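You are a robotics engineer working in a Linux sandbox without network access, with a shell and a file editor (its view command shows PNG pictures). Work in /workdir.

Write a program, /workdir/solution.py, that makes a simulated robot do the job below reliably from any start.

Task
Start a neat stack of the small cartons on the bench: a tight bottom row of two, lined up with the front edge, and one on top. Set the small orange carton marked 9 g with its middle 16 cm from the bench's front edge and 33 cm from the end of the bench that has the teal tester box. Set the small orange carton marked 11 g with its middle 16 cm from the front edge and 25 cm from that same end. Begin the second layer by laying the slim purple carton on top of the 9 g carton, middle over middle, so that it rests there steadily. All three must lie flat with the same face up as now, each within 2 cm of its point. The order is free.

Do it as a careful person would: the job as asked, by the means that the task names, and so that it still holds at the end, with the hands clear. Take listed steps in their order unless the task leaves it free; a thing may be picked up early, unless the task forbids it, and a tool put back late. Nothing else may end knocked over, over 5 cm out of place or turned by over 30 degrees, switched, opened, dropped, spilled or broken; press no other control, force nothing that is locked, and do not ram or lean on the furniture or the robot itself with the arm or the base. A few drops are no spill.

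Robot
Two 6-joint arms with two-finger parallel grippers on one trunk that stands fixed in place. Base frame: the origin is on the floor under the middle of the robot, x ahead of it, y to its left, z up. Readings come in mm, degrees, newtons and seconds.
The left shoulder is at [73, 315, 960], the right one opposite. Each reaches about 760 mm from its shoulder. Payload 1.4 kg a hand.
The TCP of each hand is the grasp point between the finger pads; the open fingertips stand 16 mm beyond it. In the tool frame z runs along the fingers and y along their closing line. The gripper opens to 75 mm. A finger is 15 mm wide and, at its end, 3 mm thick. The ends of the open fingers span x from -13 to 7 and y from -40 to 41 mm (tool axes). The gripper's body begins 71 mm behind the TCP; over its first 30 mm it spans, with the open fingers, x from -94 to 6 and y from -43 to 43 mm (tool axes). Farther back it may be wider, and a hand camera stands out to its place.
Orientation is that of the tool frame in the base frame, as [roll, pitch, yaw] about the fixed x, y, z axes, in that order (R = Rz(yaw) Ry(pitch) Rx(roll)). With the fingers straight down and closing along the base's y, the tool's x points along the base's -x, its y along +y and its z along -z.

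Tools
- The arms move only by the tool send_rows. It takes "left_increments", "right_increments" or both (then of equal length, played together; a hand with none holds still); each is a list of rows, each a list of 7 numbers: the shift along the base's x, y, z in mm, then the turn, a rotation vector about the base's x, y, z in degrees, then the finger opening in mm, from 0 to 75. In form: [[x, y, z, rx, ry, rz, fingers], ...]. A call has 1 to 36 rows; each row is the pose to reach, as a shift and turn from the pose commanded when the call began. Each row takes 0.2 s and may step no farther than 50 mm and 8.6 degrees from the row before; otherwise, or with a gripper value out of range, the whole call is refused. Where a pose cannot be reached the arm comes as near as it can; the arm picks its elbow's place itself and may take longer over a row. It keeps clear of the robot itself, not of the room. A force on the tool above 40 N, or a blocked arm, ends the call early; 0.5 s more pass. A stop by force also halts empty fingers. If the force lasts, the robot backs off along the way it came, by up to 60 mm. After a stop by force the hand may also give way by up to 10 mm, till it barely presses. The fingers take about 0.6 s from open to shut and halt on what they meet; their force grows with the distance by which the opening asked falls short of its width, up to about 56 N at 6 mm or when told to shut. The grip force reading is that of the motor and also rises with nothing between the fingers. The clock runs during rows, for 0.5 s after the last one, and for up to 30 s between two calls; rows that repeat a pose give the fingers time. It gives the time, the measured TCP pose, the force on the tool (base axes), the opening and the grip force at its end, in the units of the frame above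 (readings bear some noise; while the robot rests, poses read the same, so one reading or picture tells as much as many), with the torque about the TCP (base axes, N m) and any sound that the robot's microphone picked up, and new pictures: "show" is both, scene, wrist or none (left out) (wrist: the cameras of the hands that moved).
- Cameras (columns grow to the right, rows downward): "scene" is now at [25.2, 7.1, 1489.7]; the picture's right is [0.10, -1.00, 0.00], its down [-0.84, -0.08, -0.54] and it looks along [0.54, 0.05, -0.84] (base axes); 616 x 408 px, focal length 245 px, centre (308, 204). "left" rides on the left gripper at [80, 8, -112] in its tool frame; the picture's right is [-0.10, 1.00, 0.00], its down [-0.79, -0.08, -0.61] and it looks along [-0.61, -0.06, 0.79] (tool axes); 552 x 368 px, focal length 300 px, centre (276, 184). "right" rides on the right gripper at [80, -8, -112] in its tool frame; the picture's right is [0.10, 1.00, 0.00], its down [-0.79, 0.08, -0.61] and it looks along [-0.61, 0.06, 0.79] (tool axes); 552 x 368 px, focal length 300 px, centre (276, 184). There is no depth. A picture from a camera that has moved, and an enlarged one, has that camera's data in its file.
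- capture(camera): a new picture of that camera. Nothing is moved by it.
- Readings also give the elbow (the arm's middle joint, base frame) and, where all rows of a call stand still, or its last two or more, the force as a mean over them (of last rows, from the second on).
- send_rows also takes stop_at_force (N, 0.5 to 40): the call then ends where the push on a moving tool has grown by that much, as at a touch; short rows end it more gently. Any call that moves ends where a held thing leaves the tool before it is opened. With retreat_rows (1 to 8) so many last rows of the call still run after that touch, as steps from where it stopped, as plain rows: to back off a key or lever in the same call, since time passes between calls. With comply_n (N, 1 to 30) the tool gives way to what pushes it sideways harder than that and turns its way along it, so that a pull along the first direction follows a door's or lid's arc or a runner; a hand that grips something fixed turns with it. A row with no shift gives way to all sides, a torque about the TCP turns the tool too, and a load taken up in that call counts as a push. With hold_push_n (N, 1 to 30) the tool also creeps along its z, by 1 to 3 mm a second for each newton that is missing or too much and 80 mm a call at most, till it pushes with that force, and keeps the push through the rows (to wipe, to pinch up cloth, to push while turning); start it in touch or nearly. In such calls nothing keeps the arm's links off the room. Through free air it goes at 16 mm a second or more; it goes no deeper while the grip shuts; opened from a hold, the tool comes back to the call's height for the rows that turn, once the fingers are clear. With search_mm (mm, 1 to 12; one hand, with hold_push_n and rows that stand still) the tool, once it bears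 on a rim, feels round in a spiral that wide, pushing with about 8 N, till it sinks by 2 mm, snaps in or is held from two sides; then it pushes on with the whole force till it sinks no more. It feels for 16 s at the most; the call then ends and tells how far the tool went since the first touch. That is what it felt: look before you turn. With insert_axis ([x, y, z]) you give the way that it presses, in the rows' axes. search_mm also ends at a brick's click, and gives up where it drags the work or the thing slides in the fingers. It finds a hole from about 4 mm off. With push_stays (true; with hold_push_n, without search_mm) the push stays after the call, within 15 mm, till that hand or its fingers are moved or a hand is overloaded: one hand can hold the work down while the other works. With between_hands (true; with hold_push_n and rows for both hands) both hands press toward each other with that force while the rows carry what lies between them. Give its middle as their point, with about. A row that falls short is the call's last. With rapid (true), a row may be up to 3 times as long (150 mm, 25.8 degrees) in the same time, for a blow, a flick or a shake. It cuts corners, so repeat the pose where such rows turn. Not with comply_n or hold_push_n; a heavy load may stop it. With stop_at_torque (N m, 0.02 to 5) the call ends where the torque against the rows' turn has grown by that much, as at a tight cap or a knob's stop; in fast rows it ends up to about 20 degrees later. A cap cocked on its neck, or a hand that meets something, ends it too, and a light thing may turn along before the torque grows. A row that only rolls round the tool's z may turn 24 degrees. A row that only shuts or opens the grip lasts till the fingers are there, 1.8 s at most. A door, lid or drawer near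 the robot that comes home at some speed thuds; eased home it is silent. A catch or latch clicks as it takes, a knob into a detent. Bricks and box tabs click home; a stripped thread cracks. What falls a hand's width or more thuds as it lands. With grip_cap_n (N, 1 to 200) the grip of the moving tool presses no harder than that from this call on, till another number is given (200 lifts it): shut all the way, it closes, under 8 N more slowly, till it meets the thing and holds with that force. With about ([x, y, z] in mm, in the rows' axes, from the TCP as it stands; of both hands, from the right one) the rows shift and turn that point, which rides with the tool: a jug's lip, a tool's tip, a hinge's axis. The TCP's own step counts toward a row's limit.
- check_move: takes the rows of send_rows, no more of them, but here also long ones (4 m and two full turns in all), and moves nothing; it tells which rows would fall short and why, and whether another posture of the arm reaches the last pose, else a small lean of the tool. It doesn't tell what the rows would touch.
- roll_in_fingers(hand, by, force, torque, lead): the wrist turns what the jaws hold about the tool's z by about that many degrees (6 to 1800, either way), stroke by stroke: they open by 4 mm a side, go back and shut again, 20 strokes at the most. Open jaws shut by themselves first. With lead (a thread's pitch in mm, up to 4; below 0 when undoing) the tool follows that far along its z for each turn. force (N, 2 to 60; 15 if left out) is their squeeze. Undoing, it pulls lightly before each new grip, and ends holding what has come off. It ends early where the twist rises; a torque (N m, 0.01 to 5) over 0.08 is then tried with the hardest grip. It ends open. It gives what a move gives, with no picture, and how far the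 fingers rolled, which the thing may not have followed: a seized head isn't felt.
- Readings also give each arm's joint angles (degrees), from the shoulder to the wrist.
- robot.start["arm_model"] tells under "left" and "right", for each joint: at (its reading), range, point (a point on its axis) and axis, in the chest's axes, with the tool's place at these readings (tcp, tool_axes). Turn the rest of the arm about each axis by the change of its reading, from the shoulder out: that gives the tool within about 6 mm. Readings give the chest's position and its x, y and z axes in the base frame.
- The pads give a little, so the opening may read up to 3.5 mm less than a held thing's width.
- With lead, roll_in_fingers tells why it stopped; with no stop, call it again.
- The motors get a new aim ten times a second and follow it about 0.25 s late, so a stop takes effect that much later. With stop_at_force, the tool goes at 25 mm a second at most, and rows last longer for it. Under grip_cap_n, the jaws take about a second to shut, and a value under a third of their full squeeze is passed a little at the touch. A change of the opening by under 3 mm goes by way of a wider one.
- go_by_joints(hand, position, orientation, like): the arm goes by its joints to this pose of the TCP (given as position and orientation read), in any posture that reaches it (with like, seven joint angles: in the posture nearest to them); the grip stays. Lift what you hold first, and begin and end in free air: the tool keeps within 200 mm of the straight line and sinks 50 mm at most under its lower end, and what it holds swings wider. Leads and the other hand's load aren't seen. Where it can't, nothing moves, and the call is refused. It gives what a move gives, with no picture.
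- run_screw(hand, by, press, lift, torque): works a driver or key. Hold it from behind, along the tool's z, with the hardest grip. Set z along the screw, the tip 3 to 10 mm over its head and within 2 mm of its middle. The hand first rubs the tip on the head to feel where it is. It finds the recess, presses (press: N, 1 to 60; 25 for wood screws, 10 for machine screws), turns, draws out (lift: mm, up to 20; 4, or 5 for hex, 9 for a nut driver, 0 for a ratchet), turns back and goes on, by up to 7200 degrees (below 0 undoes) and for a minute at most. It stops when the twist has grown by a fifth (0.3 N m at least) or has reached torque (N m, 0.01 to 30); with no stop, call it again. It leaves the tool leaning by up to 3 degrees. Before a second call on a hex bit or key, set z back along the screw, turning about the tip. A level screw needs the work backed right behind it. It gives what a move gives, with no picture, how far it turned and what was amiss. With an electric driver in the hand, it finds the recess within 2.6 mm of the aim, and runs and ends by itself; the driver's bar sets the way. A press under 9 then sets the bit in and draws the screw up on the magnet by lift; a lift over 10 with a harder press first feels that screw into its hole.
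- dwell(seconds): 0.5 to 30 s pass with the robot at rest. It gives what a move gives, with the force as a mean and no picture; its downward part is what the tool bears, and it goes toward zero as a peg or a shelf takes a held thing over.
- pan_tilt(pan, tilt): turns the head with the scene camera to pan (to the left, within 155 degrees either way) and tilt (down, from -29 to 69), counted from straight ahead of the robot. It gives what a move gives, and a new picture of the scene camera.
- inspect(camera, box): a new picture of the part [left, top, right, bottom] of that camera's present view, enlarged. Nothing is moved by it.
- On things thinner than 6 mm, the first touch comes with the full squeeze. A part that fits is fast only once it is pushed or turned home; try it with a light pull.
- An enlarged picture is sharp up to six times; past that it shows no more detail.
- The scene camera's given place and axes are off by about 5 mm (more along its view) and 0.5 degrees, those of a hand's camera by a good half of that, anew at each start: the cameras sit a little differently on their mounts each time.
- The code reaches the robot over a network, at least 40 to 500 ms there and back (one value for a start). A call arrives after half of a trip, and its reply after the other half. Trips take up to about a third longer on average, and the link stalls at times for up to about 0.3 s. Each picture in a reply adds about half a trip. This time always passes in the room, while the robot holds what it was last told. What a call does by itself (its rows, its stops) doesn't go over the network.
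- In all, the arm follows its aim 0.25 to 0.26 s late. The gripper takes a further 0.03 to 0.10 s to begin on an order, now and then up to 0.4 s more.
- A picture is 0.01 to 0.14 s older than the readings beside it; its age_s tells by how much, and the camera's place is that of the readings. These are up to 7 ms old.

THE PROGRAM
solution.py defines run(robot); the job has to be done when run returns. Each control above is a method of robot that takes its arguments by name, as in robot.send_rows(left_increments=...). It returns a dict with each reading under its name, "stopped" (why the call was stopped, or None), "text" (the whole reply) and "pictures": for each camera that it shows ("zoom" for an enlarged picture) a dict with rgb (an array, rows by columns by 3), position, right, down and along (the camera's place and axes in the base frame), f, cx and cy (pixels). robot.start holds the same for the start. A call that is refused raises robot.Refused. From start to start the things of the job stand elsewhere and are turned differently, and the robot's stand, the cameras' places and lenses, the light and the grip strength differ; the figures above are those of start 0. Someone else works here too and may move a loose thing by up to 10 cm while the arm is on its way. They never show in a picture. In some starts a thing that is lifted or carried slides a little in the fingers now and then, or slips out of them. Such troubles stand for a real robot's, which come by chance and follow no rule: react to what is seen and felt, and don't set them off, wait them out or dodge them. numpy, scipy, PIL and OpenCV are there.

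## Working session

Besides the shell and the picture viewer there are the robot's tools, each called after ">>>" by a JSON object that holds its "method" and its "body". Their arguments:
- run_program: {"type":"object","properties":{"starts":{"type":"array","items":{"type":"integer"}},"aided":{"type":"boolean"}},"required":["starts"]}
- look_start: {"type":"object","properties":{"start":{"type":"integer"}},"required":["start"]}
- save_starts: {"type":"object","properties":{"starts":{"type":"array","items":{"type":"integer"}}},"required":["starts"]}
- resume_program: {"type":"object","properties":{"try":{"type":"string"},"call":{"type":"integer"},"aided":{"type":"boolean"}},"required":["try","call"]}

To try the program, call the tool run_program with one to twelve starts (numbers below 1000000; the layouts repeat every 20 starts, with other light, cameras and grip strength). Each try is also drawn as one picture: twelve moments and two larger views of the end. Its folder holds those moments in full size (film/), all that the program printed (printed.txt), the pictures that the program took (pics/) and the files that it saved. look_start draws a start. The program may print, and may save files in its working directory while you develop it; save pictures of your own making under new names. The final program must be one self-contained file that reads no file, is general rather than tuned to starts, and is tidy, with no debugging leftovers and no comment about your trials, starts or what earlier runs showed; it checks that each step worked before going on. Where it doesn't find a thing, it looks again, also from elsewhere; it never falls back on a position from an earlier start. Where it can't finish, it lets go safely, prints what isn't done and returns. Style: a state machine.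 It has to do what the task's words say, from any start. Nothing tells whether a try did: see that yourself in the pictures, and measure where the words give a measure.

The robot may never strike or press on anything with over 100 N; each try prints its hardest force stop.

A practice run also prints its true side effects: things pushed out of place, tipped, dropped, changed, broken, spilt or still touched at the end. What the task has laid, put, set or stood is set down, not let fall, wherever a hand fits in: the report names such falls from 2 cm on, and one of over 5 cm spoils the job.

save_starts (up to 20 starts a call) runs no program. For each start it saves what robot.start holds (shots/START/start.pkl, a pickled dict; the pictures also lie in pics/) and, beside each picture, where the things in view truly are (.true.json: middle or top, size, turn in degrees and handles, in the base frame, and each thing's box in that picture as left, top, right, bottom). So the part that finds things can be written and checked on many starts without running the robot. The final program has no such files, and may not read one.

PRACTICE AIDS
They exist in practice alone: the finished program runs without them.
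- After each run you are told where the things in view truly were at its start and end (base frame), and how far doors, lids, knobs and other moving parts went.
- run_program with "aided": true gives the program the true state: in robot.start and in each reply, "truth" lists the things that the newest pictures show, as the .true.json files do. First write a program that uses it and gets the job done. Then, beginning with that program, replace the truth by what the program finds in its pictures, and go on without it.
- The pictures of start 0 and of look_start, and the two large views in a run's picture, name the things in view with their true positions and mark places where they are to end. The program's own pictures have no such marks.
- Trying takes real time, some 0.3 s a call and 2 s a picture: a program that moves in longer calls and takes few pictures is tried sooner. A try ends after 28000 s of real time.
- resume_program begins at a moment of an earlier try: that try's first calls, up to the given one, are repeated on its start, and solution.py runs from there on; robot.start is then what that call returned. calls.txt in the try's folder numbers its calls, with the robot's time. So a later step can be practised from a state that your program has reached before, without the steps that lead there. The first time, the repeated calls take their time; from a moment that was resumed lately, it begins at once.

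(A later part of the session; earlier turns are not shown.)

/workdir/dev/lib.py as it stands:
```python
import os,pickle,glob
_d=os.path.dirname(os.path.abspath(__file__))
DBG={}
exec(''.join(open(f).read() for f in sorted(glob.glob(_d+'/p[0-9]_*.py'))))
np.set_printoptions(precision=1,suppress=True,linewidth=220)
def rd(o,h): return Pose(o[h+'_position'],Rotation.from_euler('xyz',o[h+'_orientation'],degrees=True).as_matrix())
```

```bash
cd /workdir; grep -c . runs/004_start0/trace.txt; head -75 runs/004_start0/trace.txt | cut -c1-170; grep '^==' runs/004_start0/trace.txt | tr '\n' ' ' | sed 's/== //g' | cut -c1-2000
```

```text
945
== survey [0]
    [1] t1.9 l n5 d[-37.9  -3.9  19.9  -1.   -0.4  29.8  75. ] -> p[170.6 509.4 995.8] F[-0.3 -0.5 -2.4] w75.4 g0.1  
        miss [ 0.6 -0.6 -4.2 -0.4  0.6 -0.4]
    [2] t5.3 r n13 d[ -99.9 -475.7   19.9   -0.5    0.1  -30.2   75. ] -> p[ 167.6 -508.3 1001.7] F[-2.2  2.6 -2.3] w75.3 g0.0  
        miss [-2.4  1.7  1.7 -0.3 -0.1 -0. ]
      [4] fit orange q0.91 d[ 3.1  0.6 -0.   0.   0.  -0.1] at[425.6 -71.5 811. ] yaw-0.1
      [4] fit orange q0.60 d[ 4.6  0.5 -0.  -0.  -0.  -0.9] at[414.1 -69.3 833. ] yaw-0.9
      [5] fit orange q1.00 d[ 0.4 -0.1 -0.  -0.  -0.  -3.1] at[453.  425.8 811. ] yaw-0.1
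      [5] fit orange q0.36 d[ 1.3 -0.  -0.   0.  -0.  -3.3] at[440.2 412.1 833. ] yaw2.7
      [6] fit purple q0.77 d[ 1.4  0.9 -0.   0.  -0.  -3.3] at[594.8  65.2 811.5] yaw-0.3
      [6] fit purple q0.45 d[ 2.   0.5 -0.   0.   0.  -2.3] at[577.   62.6 833.5] yaw0.7
    11 g carton [425.6 -71.5 811. ] yaw -0.1 tilt 0.0 off [-34.5 -71.2  -0. ]
    9 g carton [453.  425.8 811. ] yaw -0.1 tilt 0.0 off [ -7.2 346.1  -0. ]
    purple carton [594.8  65.2 811.5] yaw -0.3 tilt 0.0 off [ 141.8 -360.6  -22. ]
== choose [6]
    plan 9 g carton left c0.5 lean20 s0 o75.0 h25 goal[460.2  79.6 811. ] -90
== approach [7]
    [8] t15.8 l n11 d[ 268.1  -83.8 -107.8    5.4  -20.1  -29.4   75. ] -> p[440.5 428.4 897.7] F[-0.4  0.2  1.4] w75.4 g0.0  
        miss [ 1.8  2.6  9.5  0.2 -1.3  0.2]
      [9] fit orange q0.93 d[-0.2 -0.1 -0.2  0.8 -2.1  4. ] at[452.8 425.7 810.8] yaw0.9
    [10] t17.9 l n3 d[ -5.1  -4.2 -18.    0.6  -0.8   0.7  75. ] -> p[432.1 421.3 871.7] F[ 2.5  1.5 -0.5] w75.4 g0.1  
        miss [-3.3 -2.9 -8.  -0.4  1.2 -0.2]
    [11] t19.1 l n2 d[ 3.3  2.9  8.   0.4 -1.2  0.2 75. ] -> p[432.6 423.1 874.3] F[ 0.  -0.4 -2.6] w75.4 g0.1  
        miss [-2.8 -1.1 -5.4 -0.4  0.8  0.1]
    [12] t20.3 l n2 d[ 2.8  1.1  5.4  0.4 -0.8 -0.1 75. ] -> p[435.8 423.9 881.9] F[ 1.   0.5 -1.4] w75.4 g0.0  
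        miss [ 0.4 -0.3  2.2  0.1 -0.2  0. ]
      [13] fit orange q0.93 d[-0.5  0.   0.7 -0.   0.1  3. ] at[453.6 426.8 811.7] yaw-0.0
== grasp [13]
    [14] t24.4 l n6 d[ 15.6   1.4 -58.7  -0.2   0.3  -0.   75. ] -> p[454.6 428.1 834. ] F[-1.2  0.8  2.2] w75.4 g0.0  
        miss [ 3.2  2.8 10.8  0.7 -1.8 -0.2]
      [15] fit orange q0.93 d[ 2.6  0.5 -0.  -0.2  0.5 -0.2] at[453.6 426.2 811. ] yaw-0.3
    [16] t26.5 l n2 d[ -2.4  -2.3 -10.9  -0.9   2.4  -0.1  75. ] -> p[450.9 425.2 820.6] F[-3.  -0.4  1.1] w75.4 g0.2  
        miss [-1.3 -0.6 -2.5 -0.1  0.3  0.2]
      [17] fit orange q0.88 d[-1.3 -0.2 -0.1 -0.2 -0.3  2.9] at[453.7 425.5 810.9] yaw-0.1
    [18] t29.7 l n2 d[0. 0. 0. 0. 0. 0. 0.] -> p[450.8 425.3 820.5] F[-3.6 -2.   0.3] w49.7 g21.5  
    error [ 1.3  0.1 -0.1 -0.4  1.8 -0.7] held [453.  425.5 811. ] yaw -0.1 tilt 0.0
    TRUE [452.0, 424.0, 811.0] -180.0 0
== carry [18]
    [19] t31.4 l n4 d[-0.   0.3 25.   0.  -0.  -0.   0. ] -> p[446.9 423.2 833. ] F[-1.  -0.3 -2.5] w49.7 g21.6  
        miss [ -3.9  -2.4 -12.5  -0.6   1.9  -0. ]
    [20] t32.7 l n2 d[ 3.9  2.4 12.5  0.6 -1.9  0.   0. ] -> p[451.8 425.6 847. ] F[ 1.9 -0.1 -2.6] w49.7 g21.5  
        miss [ 1.  -0.   1.5  0.  -0.1  0. ]
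      [21] fit orange q0.96 d[-2.7  2.5  1.6 -0.3  1.1  0.3] at[451.3 428.2 839.1] yaw0.2
    [22] t40.1 l n30 d[   4.6 -347.7   -3.1   -0.6   -1.   -90.3    0. ] -> p[460.4  83.  852.9] F[-5.5  2.6 -0.1] w49.7 g21.2  
        miss [ 4.   5.1  9.  -3.1  0.7  0.4]
    error [ 1.3  0.1 -0.1 -0.4  1.8 -0.7] held [464.1  84.4 844.9] yaw -89.6 tilt 3.2
    TRUE [462.0, 84.0, 843.0] 90.0 2
== set_down [22]
      [23] fit orange q0.72 d[ 0.2  1.2  0.4 -0.2  0.3 -0.1] at[464.3  85.5 845.2] yaw-89.7
      grain 0.84 d[-2.3  1.2 -1.6  1.7 -1.6  0.1]
    [24] t43.0 l n3 d[-2.  -7.5 -7.8  1.6  0.6 -0.4  0. ] -> p[457.6  74.  845.9] F[-3.7  1.8 -0.3] w49.7 g21.3  
        miss [-0.8 -1.5  0.8 -0.7  0.  -0.4]
    [25] t44.5 l n3 d[  0.8   1.5 -17.8   0.7  -0.    0.4   0. ] -> p[460.7  73.6 831.7] F[0.3 0.5 0.7] w49.7 g21.7  
        miss [ 2.3 -1.9  3.6 -0.2 -0.3 -0.1]
    [26] t45.8 l n2 d[-2.3  1.9 -3.6  0.2  0.3  0.1  0. ] -> p[457.7  75.8 826.8] F[ 2.1 -0.4  0.2] w49.7 g21.4  
        miss [-0.7  0.3 -1.3  0.1  0.2 -0. ]
    [27] t47.0 l n2 d[ 0.7 -0.3  1.3 -0.1 -0.2  0.   0. ] -> p[457.3  75.7 826.6] F[-3.7  1.5 -0.9] w49.7 g21.3  
        miss [-1.1  0.2 -1.5  0.2  0.3 -0.1]
      [28] fit orange q0.84 d[ 0.1  0.2 -0.2  0.2 -0.2 -0.1] at[459.1  80.1 817.3] yaw-90.3
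      grain 0.78 d[-0.3 -0.4 -0.4 -0.1 -0.  -0.1]
    [29] t49.7 l n2 d[ 1.4 -0.1  2.1 -0.2 -0.1  0.3  0. ] -> p[457.9  76.  826.7] F[-3.9  1.4 -0.4] w49.7 g21.9  
        miss [-0.8  0.4 -2.   0.1  0.2 -0.1]
    [30] t51.0 l n2 d[ 0.8 -0.4  2.  -0.1 -0.2  0.1  0. ] -> p[458.3  75.9 826.9] F[-3.   0.2 -0.3] w49.7 g21.5  
        miss [-0.4  0.3 -1.8  0.1  0.1  0.1]
    [31] t52.4 l n3 d[ 0.4 -0.3 -8.2 -0.1 -0.1 -0.1  0. ] -> p[461.4  74.1 825.4] F[-2.7  1.1  1.1] w49.7 g21.1  
        miss [ 2.7 -1.5  6.7 -0.2 -0.6  0.1]
    [32] t53.8 l n2 d[-2.7  1.5 -6.7  0.2  0.6 -0.1  0. ] -> p[460.3  75.4 820.9] F[-0.8  0.3  2.2] w49.7 g21.8  
        miss [ 1.6 -0.2  2.2 -0.2 -0.5  0.2]
      [33] fit orange q0.77 d[ 0.  -0.5  0.2  0.5  0.  -0.1] at[461.9  78.8 811.4] yaw-89.9
      grain 0.79 d[-0.2 -0.7  0.6  0.1 -0.  -0.1]
    error [-1.5  0.3 -1.5  1.2  0.1 -0.8] held [461.6  78.1 812. ] yaw -90.1 tilt 0.6
    TRUE [461.0, 76.0, 811.0] 90.0 1
== release [33]
    [34] t56.5 l n2 d[ 0.  0.  0.  0.  0.  0. 64.] -> p[460.   75.1 820.6] F[ 0.1 -0.2  1.5] w64.6 g0.0  
== retreat [34]
survey [0] choose [6] approach [7] grasp [13] carry [18] set_down [22] release [33] retreat [34] survey [35] choose [40] approach [41] grasp [47] carry [52] set_down [56] release [86] retreat [87] survey [88] choose [93] approach [94] retreat [100] survey [101] choose [106] approach [107] grasp [111] carry [114] set_down [118] release [147] retreat [148] survey [149] choose [154] approach [155] grasp [161] carry [168] set_down [172] release [201] retreat [202] survey [203] choose [208] approach [209] grasp [215] retreat [219] survey [220] choose [225] approach [226] grasp [231] retreat [235] survey [236] choose [241] approach [242] grasp [248] retreat [252] survey [253] choose [258] approach [259] grasp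 [265] retreat [269] survey [270] choose [275] approach [276] grasp [280] carry [283] set_down [287] release [319] retreat [320] survey [321] choose [326] approach [327] grasp [332] carry [339] set_down [343] release [353] retreat [354] survey [355] 
```

```bash
cd /workdir/dev; wc -l p*.py wrap.py lib.py; cat p1_head.py p2_vision.py
```

```text
  159 p1_head.py
  325 p2_vision.py
  185 p3_hand.py
  173 p4_plan.py
   89 p5_survey.py
  259 p6_job.py
   50 wrap.py
    6 lib.py
 1246 total
"""Stack three small cartons on the bench: two in a tight row, the purple one on top.

The head camera surveys the bench and the cartons. The arm's readings are some millimetres and
degrees off, so the hand cameras guide each grasp (by the carton's edges) and each set-down (by
the wood grain, matched against the head camera's picture). Lengths are in mm, angles in degrees.
"""
import itertools
from collections import Counter, namedtuple
from dataclasses import dataclass, replace
from enum import Enum, auto

import cv2
import numpy as np
from scipy.spatial.transform import Rotation

BENCH_Z = 800.0
NINE, ELEVEN, PURPLE = "9 g carton", "11 g carton", "purple carton"
SIZES = {"orange": np.array([70.0, 50.0, 22.0]), "purple": np.array([86.0, 23.0, 23.0])}
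FROM_FRONT = 160.0
FROM_END = {NINE: 330.0, ELEVEN: 250.0}
UP = np.array([0.0, 0.0, 1.0])


# ---------------------------------------------------------------- geometry

def turn(vector):
    return Rotation.from_rotvec(vector, degrees=True).as_matrix()


def turn_vector(matrix):
    return Rotation.from_matrix(matrix).as_rotvec(degrees=True)


def wrap(angle, period=360.0):
    return (angle + period / 2) % period - period / 2


def unit(vector):
    return vector / np.linalg.norm(vector, axis=-1, keepdims=True)


class Pose:
    """A position p with axes R; a @ b chains two poses."""

    def __init__(self, p, R):
        self.p, self.R = np.array(p, float), np.array(R, float)

    @classmethod
    def level(cls, p, yaw):
        return cls(p, turn(UP * yaw))

    def __matmul__(self, other):
        return Pose(self.p + self.R @ other.p, self.R @ other.R)

    def inverse(self):
        return Pose(-self.p @ self.R, self.R.T)

    def place(self, points):
        return np.asarray(points, float) @ self.R.T + self.p

    def local(self, points):
        return (np.asarray(points, float) - self.p) @ self.R

    def moved(self, shift, rotation=(0, 0, 0)):
        return Pose(self.p + shift, turn(rotation) @ self.R)

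    def to(self, other):
        """The shift and the rotation vector that lead from this pose to the other."""
        return other.p - self.p, turn_vector(other.R @ self.R.T)

    def towards(self, other, share):
        shift, rotation = self.to(other)
        return self.moved(shift * share, rotation * share)

    @property
    def yaw(self):
        return np.degrees(np.arctan2(self.R[1, 0], self.R[0, 0]))

    @property
    def tilt(self):
        return np.degrees(np.arccos(np.clip(self.R[2, 2], -1, 1)))


@dataclass
class Carton:
    """A carton whose x runs along its length and whose z is the face nearest to up."""
    colour: str
    pose: Pose
    name: str = ""

    @property
    def size(self):
        return SIZES[self.colour]

    @property
    def lift(self):
        """How far its middle is above that of a carton lying on the bench."""
        return self.pose.p[2] - BENCH_Z - self.size[2] / 2

    def at(self, pose):
        return replace(self, pose=pose)

    def points(self, counts=(2, 2, 2)):
        ticks = [np.linspace(-0.5, 0.5, n) for n in counts]
        return self.pose.place(np.array(list(itertools.product(*ticks))) * self.size)

    def distance(self, points):
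        """Signed distance of points from the carton's surface."""
        beyond = np.abs(self.pose.local(points)) - self.size / 2
        return np.linalg.norm(np.maximum(beyond, 0), axis=-1) + np.minimum(beyond.max(-1), 0)

    def covers(self, point):
        """Whether the point is straight over or under the carton."""
        return bool(np.all(np.abs(self.pose.local([*point[:2], self.pose.p[2]])[:2]) < self.size[:2] / 2))


class Grid:
    """A level raster; its rows run along the x of its frame and its columns along y."""

    def __init__(self, frame, xs, ys, step):
        self.step = step
        self.xs, self.ys = np.arange(*xs, step), np.arange(*ys, step)
        self.frame = frame
        x, y = np.meshgrid(self.xs, self.ys, indexing="ij")
        self.points = frame.place(np.stack([x, y, np.zeros_like(x)], -1))

    @classmethod
    def around(cls, centre, z, radius, step):
        return cls(Pose.level([centre[0], centre[1], z], 0), (-radius, radius), (-radius, radius), step)

    def pixels(self, points):
        local = self.frame.local(points)
        return np.stack([local[..., 1] - self.ys[0], local[..., 0] - self.xs[0]], -1) / self.step


def blur(image, sigma):
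    return cv2.GaussianBlur(image.astype(np.float32), (0, 0), sigma)


def square(side):
    return np.ones((side, side), np.uint8)


def sample(image, pixels, border=0.0):
    pixels = pixels.astype(np.float32)
    return cv2.remap(image.astype(np.float32, copy=False), pixels[..., 0], pixels[..., 1],
                     cv2.INTER_LINEAR, borderValue=border)


def paint_hull(mask, pixels, value=1):
    corners = np.round(np.clip(pixels, -2000, 2000) * 16).astype(np.int32)
    cv2.fillConvexPoly(mask, cv2.convexHull(corners), value, shift=4)


def peak_offset(before, at, after):
    """Where a peak lies between its two neighbouring samples, from -0.5 to 0.5."""
    return np.clip(0.5 * (before - after) / np.minimum(before - 2 * at + after, -1e-9), -0.5, 0.5)


# ---------------------------------------------------------------- pictures

class View:
    """A picture with its camera. red, blue and light are logarithms, zero on the bench's wood."""

    def __init__(self, picture):
        axes = np.array([picture["right"], picture["down"], picture["along"]], float).T
        self.pose = Pose(picture["position"], Rotation.from_matrix(axes).as_matrix())
        self.f = picture["f"]
        self.centre = np.array([picture["cx"], picture["cy"]]) - 0.5
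        log = np.log(np.asarray(picture["rgb"], np.float32) + 8)
        red, blue, light = log[..., 0] - log[..., 1], log[..., 2] - log[..., 1], log[..., 1]
        wood = (red > 0.04) & (red < 0.3) & (blue > -0.45) & (blue < -0.12) & (light > 4.4)
        if wood.mean() < 0.01:
            wood[:] = True
        self.red, self.blue, self.light = (a - np.median(a[wood]) for a in (red, blue, light))
        self.hidden = np.zeros(light.shape, np.uint8)

    def project(self, points):
        local = self.pose.local(points)
        return self.centre + self.f * local[..., :2] / np.maximum(local[..., 2:], 1.0)

    def on_plane(self, points, z):
        """Where the rays through these points meet the level z."""
        rays = points - self.pose.p
        return self.pose.p + rays * (z - self.pose.p[2]) / np.minimum(rays[..., 2:], -1e-3)

    def top_view(self, image, grid, border=0.0):
        return sample(image, self.project(grid.points), border)

    def mask(self, colour):
        if colour == "purple":
            return (self.red > 0.13) & (self.blue > 0.2)
        if colour == "orange":
            return (self.red > 0.15) & (self.blue < 0.03)
        return (np.abs(self.red) < 0.09) & (np.abs(self.blue) < 0.13) & (self.light > -0.9)


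# ---------------------------------------------------------------- the bench

def find_edge(view, image, start, heading, span, along, swings, least, percentile):
    """Walk from start in the given heading to the first straight edge where the image drops.

    Returns a level pose on the edge whose x points across it, away from start, or None.
    """
    def drops(swing):
        grid = Grid(Pose.level(start, heading + swing), (0, span), along, 2.0)
        profile = np.percentile(view.top_view(image, grid), percentile, axis=1)
        return grid, np.r_[0, 0, profile[:-4] - profile[4:], 0, 0]

    def first(drop):
        strong = np.flatnonzero(drop[:-8] > least)
        return strong[0] + int(np.argmax(drop[strong[0]:strong[0] + 4])) if len(strong) else None

    grid, drop = max(map(drops, swings), key=lambda found: found[1].max())
    row = first(drop)
    if row is None:
        return None
    edge = Pose(grid.frame.place([grid.xs[row], 0, 0]), grid.frame.R)
    for reach in (7.0, 5.0):
        grid = Grid(edge, (-reach - 2, reach + 2.1), along, 0.5)
        strip = cv2.blur(view.top_view(image, grid), (21, 1))[:, ::20]
        drop = strip[:-8] - strip[8:]
        across, lengthwise = grid.xs[4 + drop.argmax(0)], grid.ys[::20]
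        weights = clear = (drop.max(0) > least / 2).astype(float)
        if clear.mean() < 0.4:
            return None
        for _ in range(6):
            slope, offset = np.polyfit(lengthwise, across, 1, w=weights)
            weights = clear / (1 + (across - slope * lengthwise - offset) ** 2)
        edge = edge @ Pose.level([offset, 0, 0], -np.degrees(np.arctan(slope)))
    return edge


class Bench:
    """The bench's front edge and its end at the tester box, as the head camera sees them."""

    def __init__(self, front, end):
        self.front, self.end = front, end
        self.row_yaw = front.yaw + 90

    @classmethod
    def find(cls, view):
        front = find_edge(view, view.light, [520, 100, BENCH_Z], 180, 420, (-260, 260),
                          np.arange(-15, 15.1, 1.0), 0.2, 60)
        if front is None:
            return None
        woodiness = -np.minimum(np.hypot(view.red, view.blue), 0.25)
        for side in (90, -90):
            end = find_edge(view, woodiness, front.place([-200, 0, 0]), front.yaw + side, 900,
                            (-170, 170), np.arange(-3, 3.1, 1.0), 0.06, 90)
            if end is not None and cls(front, end).has_tester(view):
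                return cls(front, end)
        return None

    def has_tester(self, view):
        grid = Grid(Pose(self.point(0, 0), self.front.R), (-800, 0), (-350, 350), 4.0)
        teal = (view.red < -0.25) & (view.blue > 0.1) & (view.blue < 0.45)
        area = (view.top_view(teal, grid) * (self.margin(grid.points) > 0)).sum() * grid.step ** 2
        return area > 500

    def point(self, from_front, from_end):
        normals = np.array([self.front.R[:2, 0], self.end.R[:2, 0]])
        offsets = [normals[0] @ self.front.p[:2] - from_front, normals[1] @ self.end.p[:2] - from_end]
        return np.r_[np.linalg.solve(normals, offsets), BENCH_Z]

    def measure(self, points):
        """Distances from the front edge and from the end."""
        return -self.front.local(points)[..., 0], -self.end.local(points)[..., 0]

    def margin(self, points):
        return np.minimum(*self.measure(points))


class Clutter:
    """The other things on the bench, as footprints with a cautious height."""

    def __init__(self, view, bench, cartons):
        self.grid = Grid(Pose.level([0, 0, BENCH_Z], 0), (150, 1000), (-600, 800), 3.0)
        known = np.zeros_like(view.hidden)
        for carton in cartons:
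            paint_hull(known, view.project(carton.points()))
        strange = (view.light < -1.0) | (np.hypot(view.red, view.blue) > 0.33)
        strange &= cv2.dilate(known, square(7)) == 0
        things = (view.top_view(strange, self.grid) > 0.5) & (bench.margin(self.grid.points) > 8)
        things = cv2.morphologyEx(things.astype(np.uint8), cv2.MORPH_OPEN, square(2))
        yellow = view.top_view((view.blue < -0.6) & (view.red < 0.05), self.grid) > 0.5
        cloth = cv2.dilate(yellow.astype(np.uint8), square(19))
        self.layers = [(height, cv2.distanceTransform(1 - mask, cv2.DIST_L2, 5) * self.grid.step)
                       for height, mask in ((14.0, things & cloth), (60.0, things & (1 - cloth)))]

    def distance(self, points):
        pixels = self.grid.pixels(points).reshape(1, -1, 2)
        nearest = np.full(points.shape[:-1], np.inf)
        for height, field in self.layers:
            beside = sample(field, pixels, 500.0).reshape(nearest.shape)
            nearest = np.minimum(nearest, np.hypot(beside, np.maximum(points[..., 2] - BENCH_Z - height, 0)))
        return nearest


# ---------------------------------------------------------------- cartons in pictures

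ROUNDING = np.array([0.4, 0.3, 0.3])  # a carton's visible edges lie this far inside its nominal ones


def match_outline(view, mask, carton, radius, swings):
    """Slide and turn the carton's outline over a mask; gives the score (1 at best) and the carton."""
    top = carton.pose.p[2] + carton.size[2] / 2
    grid = Grid.around(carton.pose.p, top, radius + 70, 2.0)
    seen = view.top_view(mask, grid)
    allowed = np.linalg.norm(grid.points - grid.frame.p, axis=-1) <= radius
    best = (-np.inf, carton)
    for swing in swings:
        turned = carton.at(carton.pose.moved(0, UP * swing))
        outline = np.clip((view.on_plane(turned.points(), top) - grid.frame.p)[:, 1::-1] / grid.step, -60, 60)
        half = int(np.abs(outline).max()) + 4
        inside = np.zeros((2 * half + 1, 2 * half + 1), np.uint8)
        paint_hull(inside, outline + half)
        rim = cv2.dilate(inside, square(5)) - inside
        kernel = (inside / inside.sum() - 0.5 * rim / rim.sum()).astype(np.float32)
        scores = np.where(allowed, cv2.filter2D(seen, -1, kernel, borderType=cv2.BORDER_CONSTANT), -1)
        spot = np.unravel_index(scores.argmax(), scores.shape)
        if scores[spot] > best[0]:
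            best = (scores[spot], turned.at(turned.pose.moved(grid.points[spot] - grid.frame.p)))
    return best


def edge_samples(view, carton):
    """Points on the carton's visible edges (its own frame), their outward normals in the picture,
    and whether each lies between two visible faces."""
    half, eye = carton.size / 2 - ROUNDING, carton.pose.local(view.pose.p)
    points, normals, creases = [], [], []
    for i, j, k in ((2, 0, 1), (2, 1, 0), (0, 1, 2)):
        for si, sj in itertools.product((1, -1), repeat=2):
            sees_i, sees_j = si * eye[i] > half[i], sj * eye[j] > half[j]
            crease = sees_i and sees_j
            if not (sees_i or sees_j) or (crease and (i, si) != (2, 1)):
                continue
            line = np.zeros((int(half[k]), 3))
            line[:, i], line[:, j] = si * half[i], sj * half[j]
            line[:, k] = np.linspace(-0.85, 0.85, len(line)) * half[k]
            inner = np.zeros(3)
            inner[i] = si * half[i] * crease
            first, last, inner = view.project(carton.pose.place([line[0], line[-1], inner]))
            normal = unit((last - first)[::-1] * [1, -1] + 1e-9)
            points.append(line)
            normals.append(np.tile(normal * np.sign(normal @ (first - inner)), (len(line), 1)))
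            creases.append(np.full(len(line), crease))
    return np.concatenate(points), np.concatenate(normals), np.concatenate(creases)


def fit_edges(view, carton, prior, spread, reaches=(6, 4, 2.5, 1.5, 1.5)):
    """Fit the carton's pose to its edges, held near the prior pose by spread (3 shifts, 3 turns).

    Returns the share of the unhidden outline that was found, and the fitted carton.
    """
    paint = view.blue / 0.3 if carton.colour == "purple" else np.maximum(view.red / 0.27, view.blue / 0.2)
    paint = blur(cv2.morphologyEx(np.clip(blur(paint, 0.4), 0, 1), cv2.MORPH_CLOSE, square(3)), 0.5)
    light = blur(view.light, 0.5)
    stiffness = 1 / np.array(spread, float) ** 2
    pose, share = carton.pose, 0.0
    for reach in reaches:
        points, normals, crease = edge_samples(view, carton.at(pose))
        scale = view.f / np.linalg.norm(view.pose.p - pose.p)
        window = max(2.5, reach * scale)
        offsets = np.arange(-round(window) - 1, round(window) + 1.1, 0.5)
        pixels = view.project(pose.place(points))
        lines = pixels[:, None] + offsets[:, None] * normals[:, None]
        profile = np.where(crease[:, None], sample(light, lines) * 2, sample(paint, lines))
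        drop, offsets = profile[:, :-4] - profile[:, 4:], offsets[2:-2]
        column = np.argmax(drop * (1 - 0.4 * (offsets / window) ** 2), axis=1)
        inner = np.clip(column, 1, len(offsets) - 2)
        before, at, after = (drop[np.arange(len(drop)), inner + n] for n in (-1, 0, 1))
        found = pixels + (offsets[inner] + 0.5 * peak_offset(before, at, after))[:, None] * normals
        open_view = sample(view.hidden, found[None], 1.0)[0] < 0.01
        usable = open_view & (column == inner) & (at > np.where(crease, 0.15, 0.3))
        for softness in (window / 3, window / 4, window / 8, window / 8):
            world = pose.place(points)
            pixels = view.project(world)
            misses = ((found - pixels) * normals).sum(1)
            nudges = [*np.eye(3), *(np.radians(np.cross(axis, world - pose.p)) for axis in np.eye(3))]
            slopes = np.stack([((view.project(world + 0.1 * nudge) - pixels) * normals).sum(1) / 0.1
                               for nudge in nudges], 1)
            weights = usable * np.where(crease, 0.4, 1.0) / (1 + (misses / max(0.5, softness)) ** 2)
            step = np.linalg.solve(slopes.T @ (slopes * weights[:, None]) + np.diag(stiffness),
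                                   slopes.T @ (weights * misses) - stiffness * np.r_[prior.to(pose)])
            pose = pose.moved(step[:3], step[3:])
        outline = open_view & ~crease
        share = (usable & outline & (np.abs(misses) < max(1.2, 0.8 * scale))).sum() / max(outline.sum(), 30)
    return share, carton.at(pose)


def label_extent(view, carton):
    """Length and width of the white print in the middle of the carton's upper face."""
    half = carton.size / 2 - 3.5
    face = Pose(carton.pose.place(UP * carton.size[2] / 2), carton.pose.R)
    grid = Grid(face, (-half[0], half[0]), (-half[1], half[1]), 0.25)
    red = view.top_view(view.red, grid)
    white = cv2.morphologyEx((red < 0.45 * np.median(red)).astype(np.uint8), cv2.MORPH_OPEN, square(2))
    rows, columns = np.nonzero(white)
    if len(rows) < 200:
        return 0.0, 0.0
    return tuple(float(np.ptp(np.percentile(a, (0.5, 99.5)))) * grid.step for a in (rows, columns))


# ---------------------------------------------------------------- the hand's true place

class GrainMap:
    """The wood grain round a point as the head camera sees it, to locate a hand camera against."""

    def __init__(self, view, centre):
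        self.grid = Grid.around(centre, BENCH_Z, 200, 1.0)
        self.fine, self.valid = self.grain(view, 1.0)
        self.coarse, _ = self.grain(view, 1.8)

    def grain(self, view, sigma):
        """The view's bare wood from above, with its shading taken out, and where it is seen."""
        wood = cv2.morphologyEx(view.mask("wood").astype(np.uint8), cv2.MORPH_CLOSE, square(3))
        wood = cv2.erode(wood & (1 - view.hidden), square(7))
        rays = unit(self.grid.points - view.pose.p)
        valid = (view.top_view(wood, self.grid) > 0.99) & (rays[..., 2] < -0.33)
        light = view.top_view(blur(view.light, 0.7), self.grid)

        def mean(image, width):
            return blur(image * valid, width) / (blur(valid, width) + 1e-4)

        detail = mean(light, sigma) - mean(light, 3.5 * sigma)
        return (valid * detail / np.sqrt(mean(detail ** 2, 7) + 0.003 ** 2)).astype(np.float32), valid

    @staticmethod
    def flow(points, camera, pivot):
        """How points on the bench shift for each of three shifts and three turns of the camera."""
        nudges = [np.broadcast_to(axis, points.shape) for axis in np.eye(3)]
        nudges += [np.radians(np.cross(axis, points - pivot)) for axis in np.eye(3)]
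        rays = points - camera
        return np.stack([(n - rays * n[:, 2:] / rays[:, 2:])[:, :2] for n in nudges], -1)

    def first_guess(self, view, pivot, stiffness):
        """The camera's correction on which most patches of grain agree, or None."""
        half, reach = 15, 36
        image, valid = self.grain(view, 1.0)
        padded = np.pad(self.fine, reach)
        points, scores = [], []
        for i, j in itertools.product(range(half, len(image) - half, 16), repeat=2):
            window = np.s_[i - half:i + half + 1, j - half:j + half + 1]
            if valid[window].mean() < 0.7:
                continue
            area = padded[i - half:i + half + 2 * reach + 1, j - half:j + half + 2 * reach + 1]
            patches = (cv2.warpAffine(image[window], cv2.getRotationMatrix2D((half, half), swing, 1),
                                      (2 * half + 1, 2 * half + 1)) for swing in (-4, 0, 4))
            scores.append(np.max([cv2.matchTemplate(area, p, cv2.TM_CCORR) for p in patches], 0) / valid[window].size)
            points.append(self.grid.points[i, j])
        if len(points) < 8:
            return None
        scores = np.array(scores)
        flow = self.flow(np.array(points), view.pose.p, pivot)
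        peaks = np.stack(np.unravel_index(scores.reshape(len(scores), -1).argmax(1), scores.shape[1:]), 1) - reach
        picks = np.random.default_rng(0).integers(len(points), size=(3000, 3))
        slopes, shifts = flow[picks].reshape(-1, 6, 6), peaks[picks].reshape(-1, 6, 1)
        flipped = slopes.transpose(0, 2, 1)
        guesses = np.linalg.solve(flipped @ slopes + np.diag(stiffness), flipped @ shifts)[..., 0]
        cells = np.clip(np.round(np.einsum("pij,gj->gpi", flow, guesses)).astype(int) + reach, 0, 2 * reach)
        return guesses[scores[np.arange(len(points)), cells[..., 0], cells[..., 1]].sum(1).argmax()]

    def locate(self, view, tool):
        """Correct the view's camera, which rides on the tool; gives the match (1 at best) and the tool."""
        stiffness = 1 / np.array([10, 10, 8, 3, 3, 3], float) ** 2
        mount = tool.inverse() @ view.pose
        step = self.first_guess(view, tool.p, stiffness)
        if step is None:
            return 0.0, tool
        for sigma, reference in [(1.8, self.coarse)] * 4 + [(1.0, self.fine)] * 4:
            tool = tool.moved(step[:3], step[3:])
            view.pose = tool @ mount
            image, valid = self.grain(view, sigma)
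            both = cv2.erode((valid & self.valid).astype(np.uint8), square(3)) > 0
            if both.sum() < 4000:
                return 0.0, tool
            gradient = np.stack(np.gradient((reference + image) / 2), -1)[both]
            slopes = np.einsum("pi,pij->pj", gradient, self.flow(self.grid.points[both], view.pose.p, tool.p))
            weighted = slopes / (0.15 + blur((image - reference) ** 2, 5)[both, None])
            step = np.linalg.solve(weighted.T @ slopes + np.diag(stiffness), weighted.T @ (image - reference)[both])
        return float(np.corrcoef(image[both], reference[both])[0, 1]), tool
```

```bash
cd /workdir/dev; cat p3_hand.py p4_plan.py
```

```text
# ---------------------------------------------------------------- the hands

# Cross-sections of a finger, from its tip back: z, least x and thickness (tool frame).
FINGER = np.array([[16, 0, 3], [-5, -20, 7], [-20, -35, 11], [-60, -75, 36]], float)
FINGERTIP = np.array([7.0, 0.0, 16.0])
FULLY_OPEN = 75.0
GRIP_FORCE = 25.0
GUARD_FORCE = 20.0


def finger_points(opening, side, levels):
    z = np.asarray(levels, float)
    least_x, thickness = (np.interp(-z, -FINGER[:, 0], FINGER[:, n]) for n in (1, 2))
    return np.concatenate([np.stack([7 + across * (least_x - 7), side * (opening / 2 + out * thickness), z], 1)
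                           for across in (0, 0.5, 1) for out in (0, 1)])


def hide_gripper(view, tool, opening):
    """Mark the fingers and the gripper's body as hidden in a hand camera's view."""
    for side in (1, -1):
        for levels in zip(FINGER[:-1, 0], FINGER[1:, 0]):
            paint_hull(view.hidden, view.project(tool.place(finger_points(opening, side, levels))))
    body = list(itertools.product((-90, 7), (-75, 75), (-62, -100)))
    paint_hull(view.hidden, view.project(tool.place(body)))
    near = cv2.dilate(view.hidden, square(17)) > 0
    dark = cv2.dilate(((view.light < -0.45) & (view.red < 0.12)).astype(np.uint8), square(5)) > 0
    view.hidden = ((near & dark) | (cv2.erode(view.hidden, square(11)) > 0)).astype(np.uint8)


def pointing_down(yaw, lean):
    """Tool axes with the fingers down, leant forward by lean and then turned by yaw."""
    return turn(UP * yaw) @ turn([0, -lean, 0]) @ np.diag([-1.0, 1.0, -1.0])


class Reach:
    """The arm's joint limits in closed form, from the robot's own arm model."""

    def __init__(self, model, chest):
        base, shoulder, _, elbow, pitch, _, roll = chest.place(model["point"])
        tool = chest @ Pose(model["tcp"], np.array(model["tool_axes"]).T)
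        wrist = roll + tool.R[:, 2] * ((chest.place(model["point"][5]) - roll) @ tool.R[:, 2])
        self.base = np.r_[base[:2], shoulder[2]]
        self.shoulder_out = np.linalg.norm(shoulder - self.base)
        self.upper, self.fore, self.last = (np.linalg.norm(a - b) for a, b in
                                            ((elbow, shoulder), (pitch, elbow), (wrist, pitch)))
        self.wrist = tool.local(wrist)
        self.zeros = np.array(model["at"])[[1, 3, 4]] - self.solve(tool)[1]
        self.limits = np.array(model["range"])[[1, 3, 4]]
        self.roll_limit = min(np.abs(model["range"][6]))

    def solve(self, tool):
        """Unused stretch, the three pitch joints (but for their zeros) and the size of the roll."""
        wrist = tool.place(self.wrist) - self.base
        radial = unit(wrist * [1, 1, 0])
        last = np.arctan2(tool.R[2, 2], tool.R[:, 2] @ radial)
        out = wrist @ radial - self.shoulder_out - self.last * np.cos(last)
        up = wrist[2] - self.last * np.sin(last)
        span, slope = np.hypot(out, up), np.arctan2(up, out)
        upper, fore = (slope + sign * np.arccos(np.clip((a * a + span * span - b * b) / (2 * a * span), -1, 1))
                       for sign, a, b in ((1, self.upper, self.fore), (-1, self.fore, self.upper)))
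        roll = np.arccos(np.clip(tool.R[:, 0] @ (np.sin(last) * radial - np.cos(last) * UP), -1, 1))
        return self.upper + self.fore - span, np.degrees([-upper, upper - fore, fore - last]), np.degrees(roll)

    def margin(self, tool):
        """Roughly how many millimetres the pose lies inside the arm's reach."""
        stretch, pitches, roll = self.solve(tool)
        pitches = pitches + self.zeros
        spare = min(*(pitches - self.limits[:, 0]), *(self.limits[:, 1] - pitches), self.roll_limit - roll)
        return min(stretch, 3 * spare)


class Link:
    """Calls to the robot; keeps the newest readings."""

    def __init__(self, robot):
        self.robot = robot
        self.readings = dict(robot.start)

    def call(self, control, **arguments):
        reply = getattr(self.robot, control)(**arguments)
        self.readings.update(reply)
        return reply

    def enlarge(self, scene, centre, times):
        """A new, enlarged picture from the head camera round a point."""
        size = np.array(scene.light.shape[::-1])
        extent = np.round(size / times)
        corner = np.clip(np.round(scene.project(centre) - extent / 2), 0, size - extent)
        box = [int(n) for n in (*corner, *(corner + extent))]
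        return View(self.call("inspect", camera="scene", box=box)["pictures"]["zoom"])


class Hand:
    """One arm. Its poses are true ones: the readings plus the error that was last seen."""

    def __init__(self, link, name):
        self.link, self.name = link, name
        self.side = 1 if name == "left" else -1
        chest = Pose(link.readings["chest position"], np.array(link.readings["chest axes"]).T)
        self.reach = Reach(link.readings["arm_model"][name], chest)
        self.error = np.zeros(3), np.zeros(3)
        self.opening = FULLY_OPEN
        camera = self.read().inverse() @ View(link.robot.start["pictures"][name]).pose
        housing = camera.place(list(itertools.product((-11, 0, 11), (-11, 0, 11), (0, -23))))
        stalk = np.linspace(camera.place([0, 0, -12]), [0, 0, camera.p[2] - 7], 8) + [0, 0, 6]
        body = list(itertools.product((-94, -44, 6), (-60, -20, 20, 60), (-71,)))
        self.bulk = np.concatenate([housing, stalk, body])

    def read(self):
        angles = self.link.readings[self.name + "_orientation"]
        return Pose(self.link.readings[self.name + "_position"],
                    Rotation.from_euler("xyz", angles, degrees=True).as_matrix())

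    @property
    def width(self):
        return self.link.readings[self.name + "_gripper_width"]

    @property
    def pose(self):
        return self.read().moved(*self.error)

    def believe(self, pose):
        self.error = self.read().to(pose)

    def as_read(self, pose):
        return pose.moved(-self.error[0], -self.error[1])

    def margin(self, pose):
        return self.reach.margin(self.as_read(pose))

    def within_reach(self, pose):
        """The pose, drawn toward the shoulder as far as it is beyond the stretched arm."""
        for _ in range(3):
            short = max(0.0, 3 - self.reach.solve(self.as_read(pose))[0])
            pose = pose.moved(unit((self.reach.base - pose.p) * [1, 1, 0]) * short)
        return pose

    def send(self, steps, **options):
        rows = [[float(n) for n in (*shift, *rotation, self.opening)] for shift, rotation in steps]
        return self.link.call("send_rows", **{self.name + "_increments": rows}, **options)["stopped"]

    def move(self, *goals, pace=35.0, **options):
        """Go straight from goal to goal, pace mm a row at most; gives why it stopped early, or None."""
        start = last = self.pose
        path = []
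        for goal in goals:
            shift, rotation = last.to(goal)
            count = int(max(np.linalg.norm(shift) / pace, np.linalg.norm(rotation) / (pace / 5.5))) + 1
            path += [self.within_reach(last.towards(goal, (n + 1) / count)) for n in range(count)]
            last = goal
        path.append(path[-1])
        for first in range(0, len(path), 36):
            part = path[first:first + 36]
            stopped = self.send([start.to(pose) for pose in part], **options)
            if stopped:
                return stopped
            start = part[-1]
        return None

    def settle(self, goal, within=1.5, tries=3, **options):
        """Move, and make up for what the soft joints fall short."""
        for _ in range(tries):
            shift, rotation = self.pose.to(self.within_reach(goal))
            if np.linalg.norm(shift) < within and np.linalg.norm(rotation) < 0.6 * within:
                break
            stopped = self.move(goal, pace=15.0, **options)
            if stopped:
                return stopped
        return None

    def set_fingers(self, opening):
        self.opening = opening
        self.send([(np.zeros(3), np.zeros(3))] * 2, grip_cap_n=GRIP_FORCE)

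    def holds(self, carton):
        return self.opening == 0 and -6 < self.width - carton.size[1] < 4

    def look(self):
        """A picture from the hand's camera, placed by what is believed of the hand."""
        view = View(self.link.call("capture", camera=self.name)["pictures"][self.name])
        view.pose = self.pose @ self.read().inverse() @ view.pose
        hide_gripper(view, self.pose, self.width)
        return view


# ---------------------------------------------------------------- planning

TIP_HEIGHT = 5.5  # fingertips above the bottom of the carton that they hold
CARRY_HEIGHTS = (25.0, 38.0, 62.0)  # a carried carton's bottom above the bench; the lowest that is clear is used

# grip is the tool's pose in the carton's frame; lifted and arrival are the carton's poses while carried.
Plan = namedtuple("Plan", "cost hand carton grip opening lifted arrival goal")


def grip_pose(carton, flip, lean, shift):
    axes = pointing_down(flip, lean)
    return Pose([shift, 0, TIP_HEIGHT - carton.size[2] / 2] - axes @ FINGERTIP, axes)


def hover_pose(tool):
    return tool.moved(15 * UP - 45 * tool.R[:, 2])


def penalty(spare, least, comfortable):
    """Zero with a comfortable amount to spare, 4 with the least, and endless below that."""
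    return np.inf if spare < least else 4 * (max(0.0, comfortable - spare) / (comfortable - least)) ** 2


class Room:
    """What a hand and its carton have to keep clear of."""

    def __init__(self, cartons, clutter):
        self.cartons, self.clutter = cartons, clutter

    def clearance(self, points):
        return min(near.distance(points).min() for near in (*self.cartons, self.clutter))

    def hand_cost(self, hand, tool, opening):
        fingers = np.concatenate([finger_points(opening, side, (16, 9, 2, -5, -12, -20, -33, -46, -60))
                                  for side in (1, -1)])
        bulk = tool.place(hand.bulk)
        return (penalty(self.clearance(tool.place(fingers)), 1.5, 12)
                + penalty(min(self.clearance(bulk), bulk[:, 2].min() - BENCH_Z), 8, 28))


def stand_off(carton, room):
    """A shift away from a close neighbour, kept until the hand has seen where it truly is."""
    for other in room.cartons:
        if abs(other.lift - carton.lift) < 10 and other.distance(carton.points((5, 5, 2))).min() < 25:
            return 16 * unit((carton.pose.p - other.pose.p) * [1, 1, 0])
    return np.zeros(3)


def carry_route(carton, goal, room):
    """The lowest clear way to carry a carton: its cost and the carton's poses at both ends."""
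    arrival = goal.moved(stand_off(carton.at(goal), room))
    for extra, height in enumerate(CARRY_HEIGHTS):
        z = BENCH_Z + height + carton.size[2] / 2
        if z < max(carton.pose.p[2], goal.p[2]) + 12:
            continue
        ends = [Pose([*pose.p[:2], z], pose.R) for pose in (carton.pose, arrival)]
        swept = [carton.at(ends[0].towards(ends[1], share)).points((7, 4, 2)) for share in np.linspace(0, 1, 20)]
        if room.clearance(np.concatenate(swept)) > 12:
            return 0.5 * extra ** 3, *ends
    return np.inf, None, None


def plan_move(hands, carton, goal, room):
    """The best hand and grip to bring the carton to the goal (either way round), or None."""
    if min([other.distance(carton.at(goal).points((12, 8, 3)) + UP * 4).min() for other in room.cartons] + [9]) < 2:
        return None
    length, width = carton.size[:2]
    shifts = np.array([0, -0.4, 0.4, -0.7, 0.7, -1, 1]) * (length / 2 - 16)
    openings = [min(width + gap, FULLY_OPEN) for gap in (26, 18, 12)]
    best = Plan(np.inf, *[None] * 7)
    for end in (goal, goal.moved(0, UP * 180)):
        swing = abs(wrap(end.yaw - carton.pose.yaw))
        route_cost, lifted, arrival = carry_route(carton, end, room)
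        if lifted is None or swing > 150:
            continue
        route = [lifted.towards(arrival, share) for share in np.linspace(0, 1, 5)]
        for lean, shift, flip, hand in itertools.product((20, 25, 15, 30, 35, 8, 40, 0, 45, 50), shifts, (0, 180), hands):
            cost = route_cost + ((lean - 20) / 18) ** 2 + (shift / 20) ** 2 + swing / 180
            if cost >= best.cost:
                continue
            grip = grip_pose(carton, flip, lean, shift)
            pick, put = carton.pose @ grip, end @ grip
            if min(hand.margin(pick), hand.margin(put)) < 6:
                continue
            carried = [pose @ grip for pose in route]
            cost += penalty(min(hand.margin(tool) for tool in (pick, put, hover_pose(pick), *carried)), 6, 35)
            if cost >= best.cost:
                continue
            cost += room.hand_cost(hand, put, width + 12) + max(room.hand_cost(hand, tool, width) for tool in carried)
            extra, opening = min((room.hand_cost(hand, pick, opening) + penalty((opening - width) / 2, 1.5, 12), -opening)
                                 for opening in openings)
            if cost + extra < best.cost:
                best = Plan(cost + extra, hand, carton, grip, -opening, lifted, arrival, end)
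    return best if best.hand else None


class Layout:
    """The bench with its cartons by name, and where each of them belongs."""

    def __init__(self, bench, cartons, clutter):
        self.bench, self.cartons, self.clutter = bench, cartons, clutter

    def after(self, name, pose):
        return Layout(self.bench, {**self.cartons, name: self.cartons[name].at(pose)}, self.clutter)

    def others(self, name):
        return [carton for key, carton in self.cartons.items() if key != name]

    def room(self, name):
        return Room(self.others(name), self.clutter)

    def goal(self, name):
        if name == PURPLE:
            base = self.cartons[NINE]
            foot = base.pose.p + UP * base.size[2] / 2
        else:
            foot = self.bench.point(FROM_FRONT, FROM_END[name])
        return Pose.level(foot + UP * self.cartons[name].size[2] / 2, self.bench.row_yaw)

    def in_place(self, name, within, swing):
        pose, goal = self.cartons[name].pose, self.goal(name)
        return (np.linalg.norm((pose.p - goal.p)[:2]) < within and abs(pose.p[2] - goal.p[2]) < 8
                and abs(wrap(pose.yaw - goal.yaw, 180)) < swing and pose.tilt < 5)

    def is_covered(self, name):
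        carton = self.cartons[name]
        return any(other.lift > carton.lift + 4 and carton.distance(other.points((12, 8, 2))).min() < 4
                   for other in self.others(name))

    def plan(self, hands, name, goal=None):
        if self.is_covered(name):
            return None
        return plan_move(hands, self.cartons[name], goal or self.goal(name), self.room(name))

    def free_spots(self, name):
        """Level poses on bare bench and off the row's place, the nearest first."""
        carton = self.cartons[name]
        row = [self.cartons[key].at(self.goal(key)) for key in (NINE, ELEVEN)]
        room = Room(self.others(name) + row, self.clutter)
        spots = [Pose.level(self.bench.point(from_front, from_end) + UP * carton.size[2] / 2, self.bench.row_yaw + 90)
                 for from_front in (80, 160, 240) for from_end in range(90, 640, 60)]
        spots = [spot for spot in spots if room.clearance(carton.at(spot).points((5, 4, 2))) > 30]
        return sorted(spots, key=lambda spot: np.linalg.norm(spot.p - carton.pose.p))

    def plan_aside(self, hands, name, next_plan):
        """Set a carton down on a free spot such that next_plan finds a move from there on."""
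        for spot in self.free_spots(name)[:12]:
            first = self.plan(hands, name, spot)
            if first and next_plan(self.after(name, spot)):
                return first
        return None

    def next_move(self, hands, wanted):
        """The next move toward having the wanted cartons in place: the row first, then the top."""
        row = [name for name in wanted if name != PURPLE]

        def direct(layout):
            plans = [layout.plan(hands, name) for name in row or wanted]
            return min(filter(None, plans), key=lambda plan: plan.cost, default=None)

        def on_top(layout):
            for name in row:
                layout = layout.after(name, layout.goal(name))
            return layout.plan(hands, PURPLE)

        plan = direct(self)
        if plan and row and self.cartons[PURPLE].lift < 4 and not on_top(self):
            return self.plan_aside(hands, PURPLE, on_top) or plan
        for name in sorted(self.cartons, key=lambda name: (name != PURPLE, name not in wanted)):
            plan = plan or self.plan_aside(hands, name, direct)
        return plan
```

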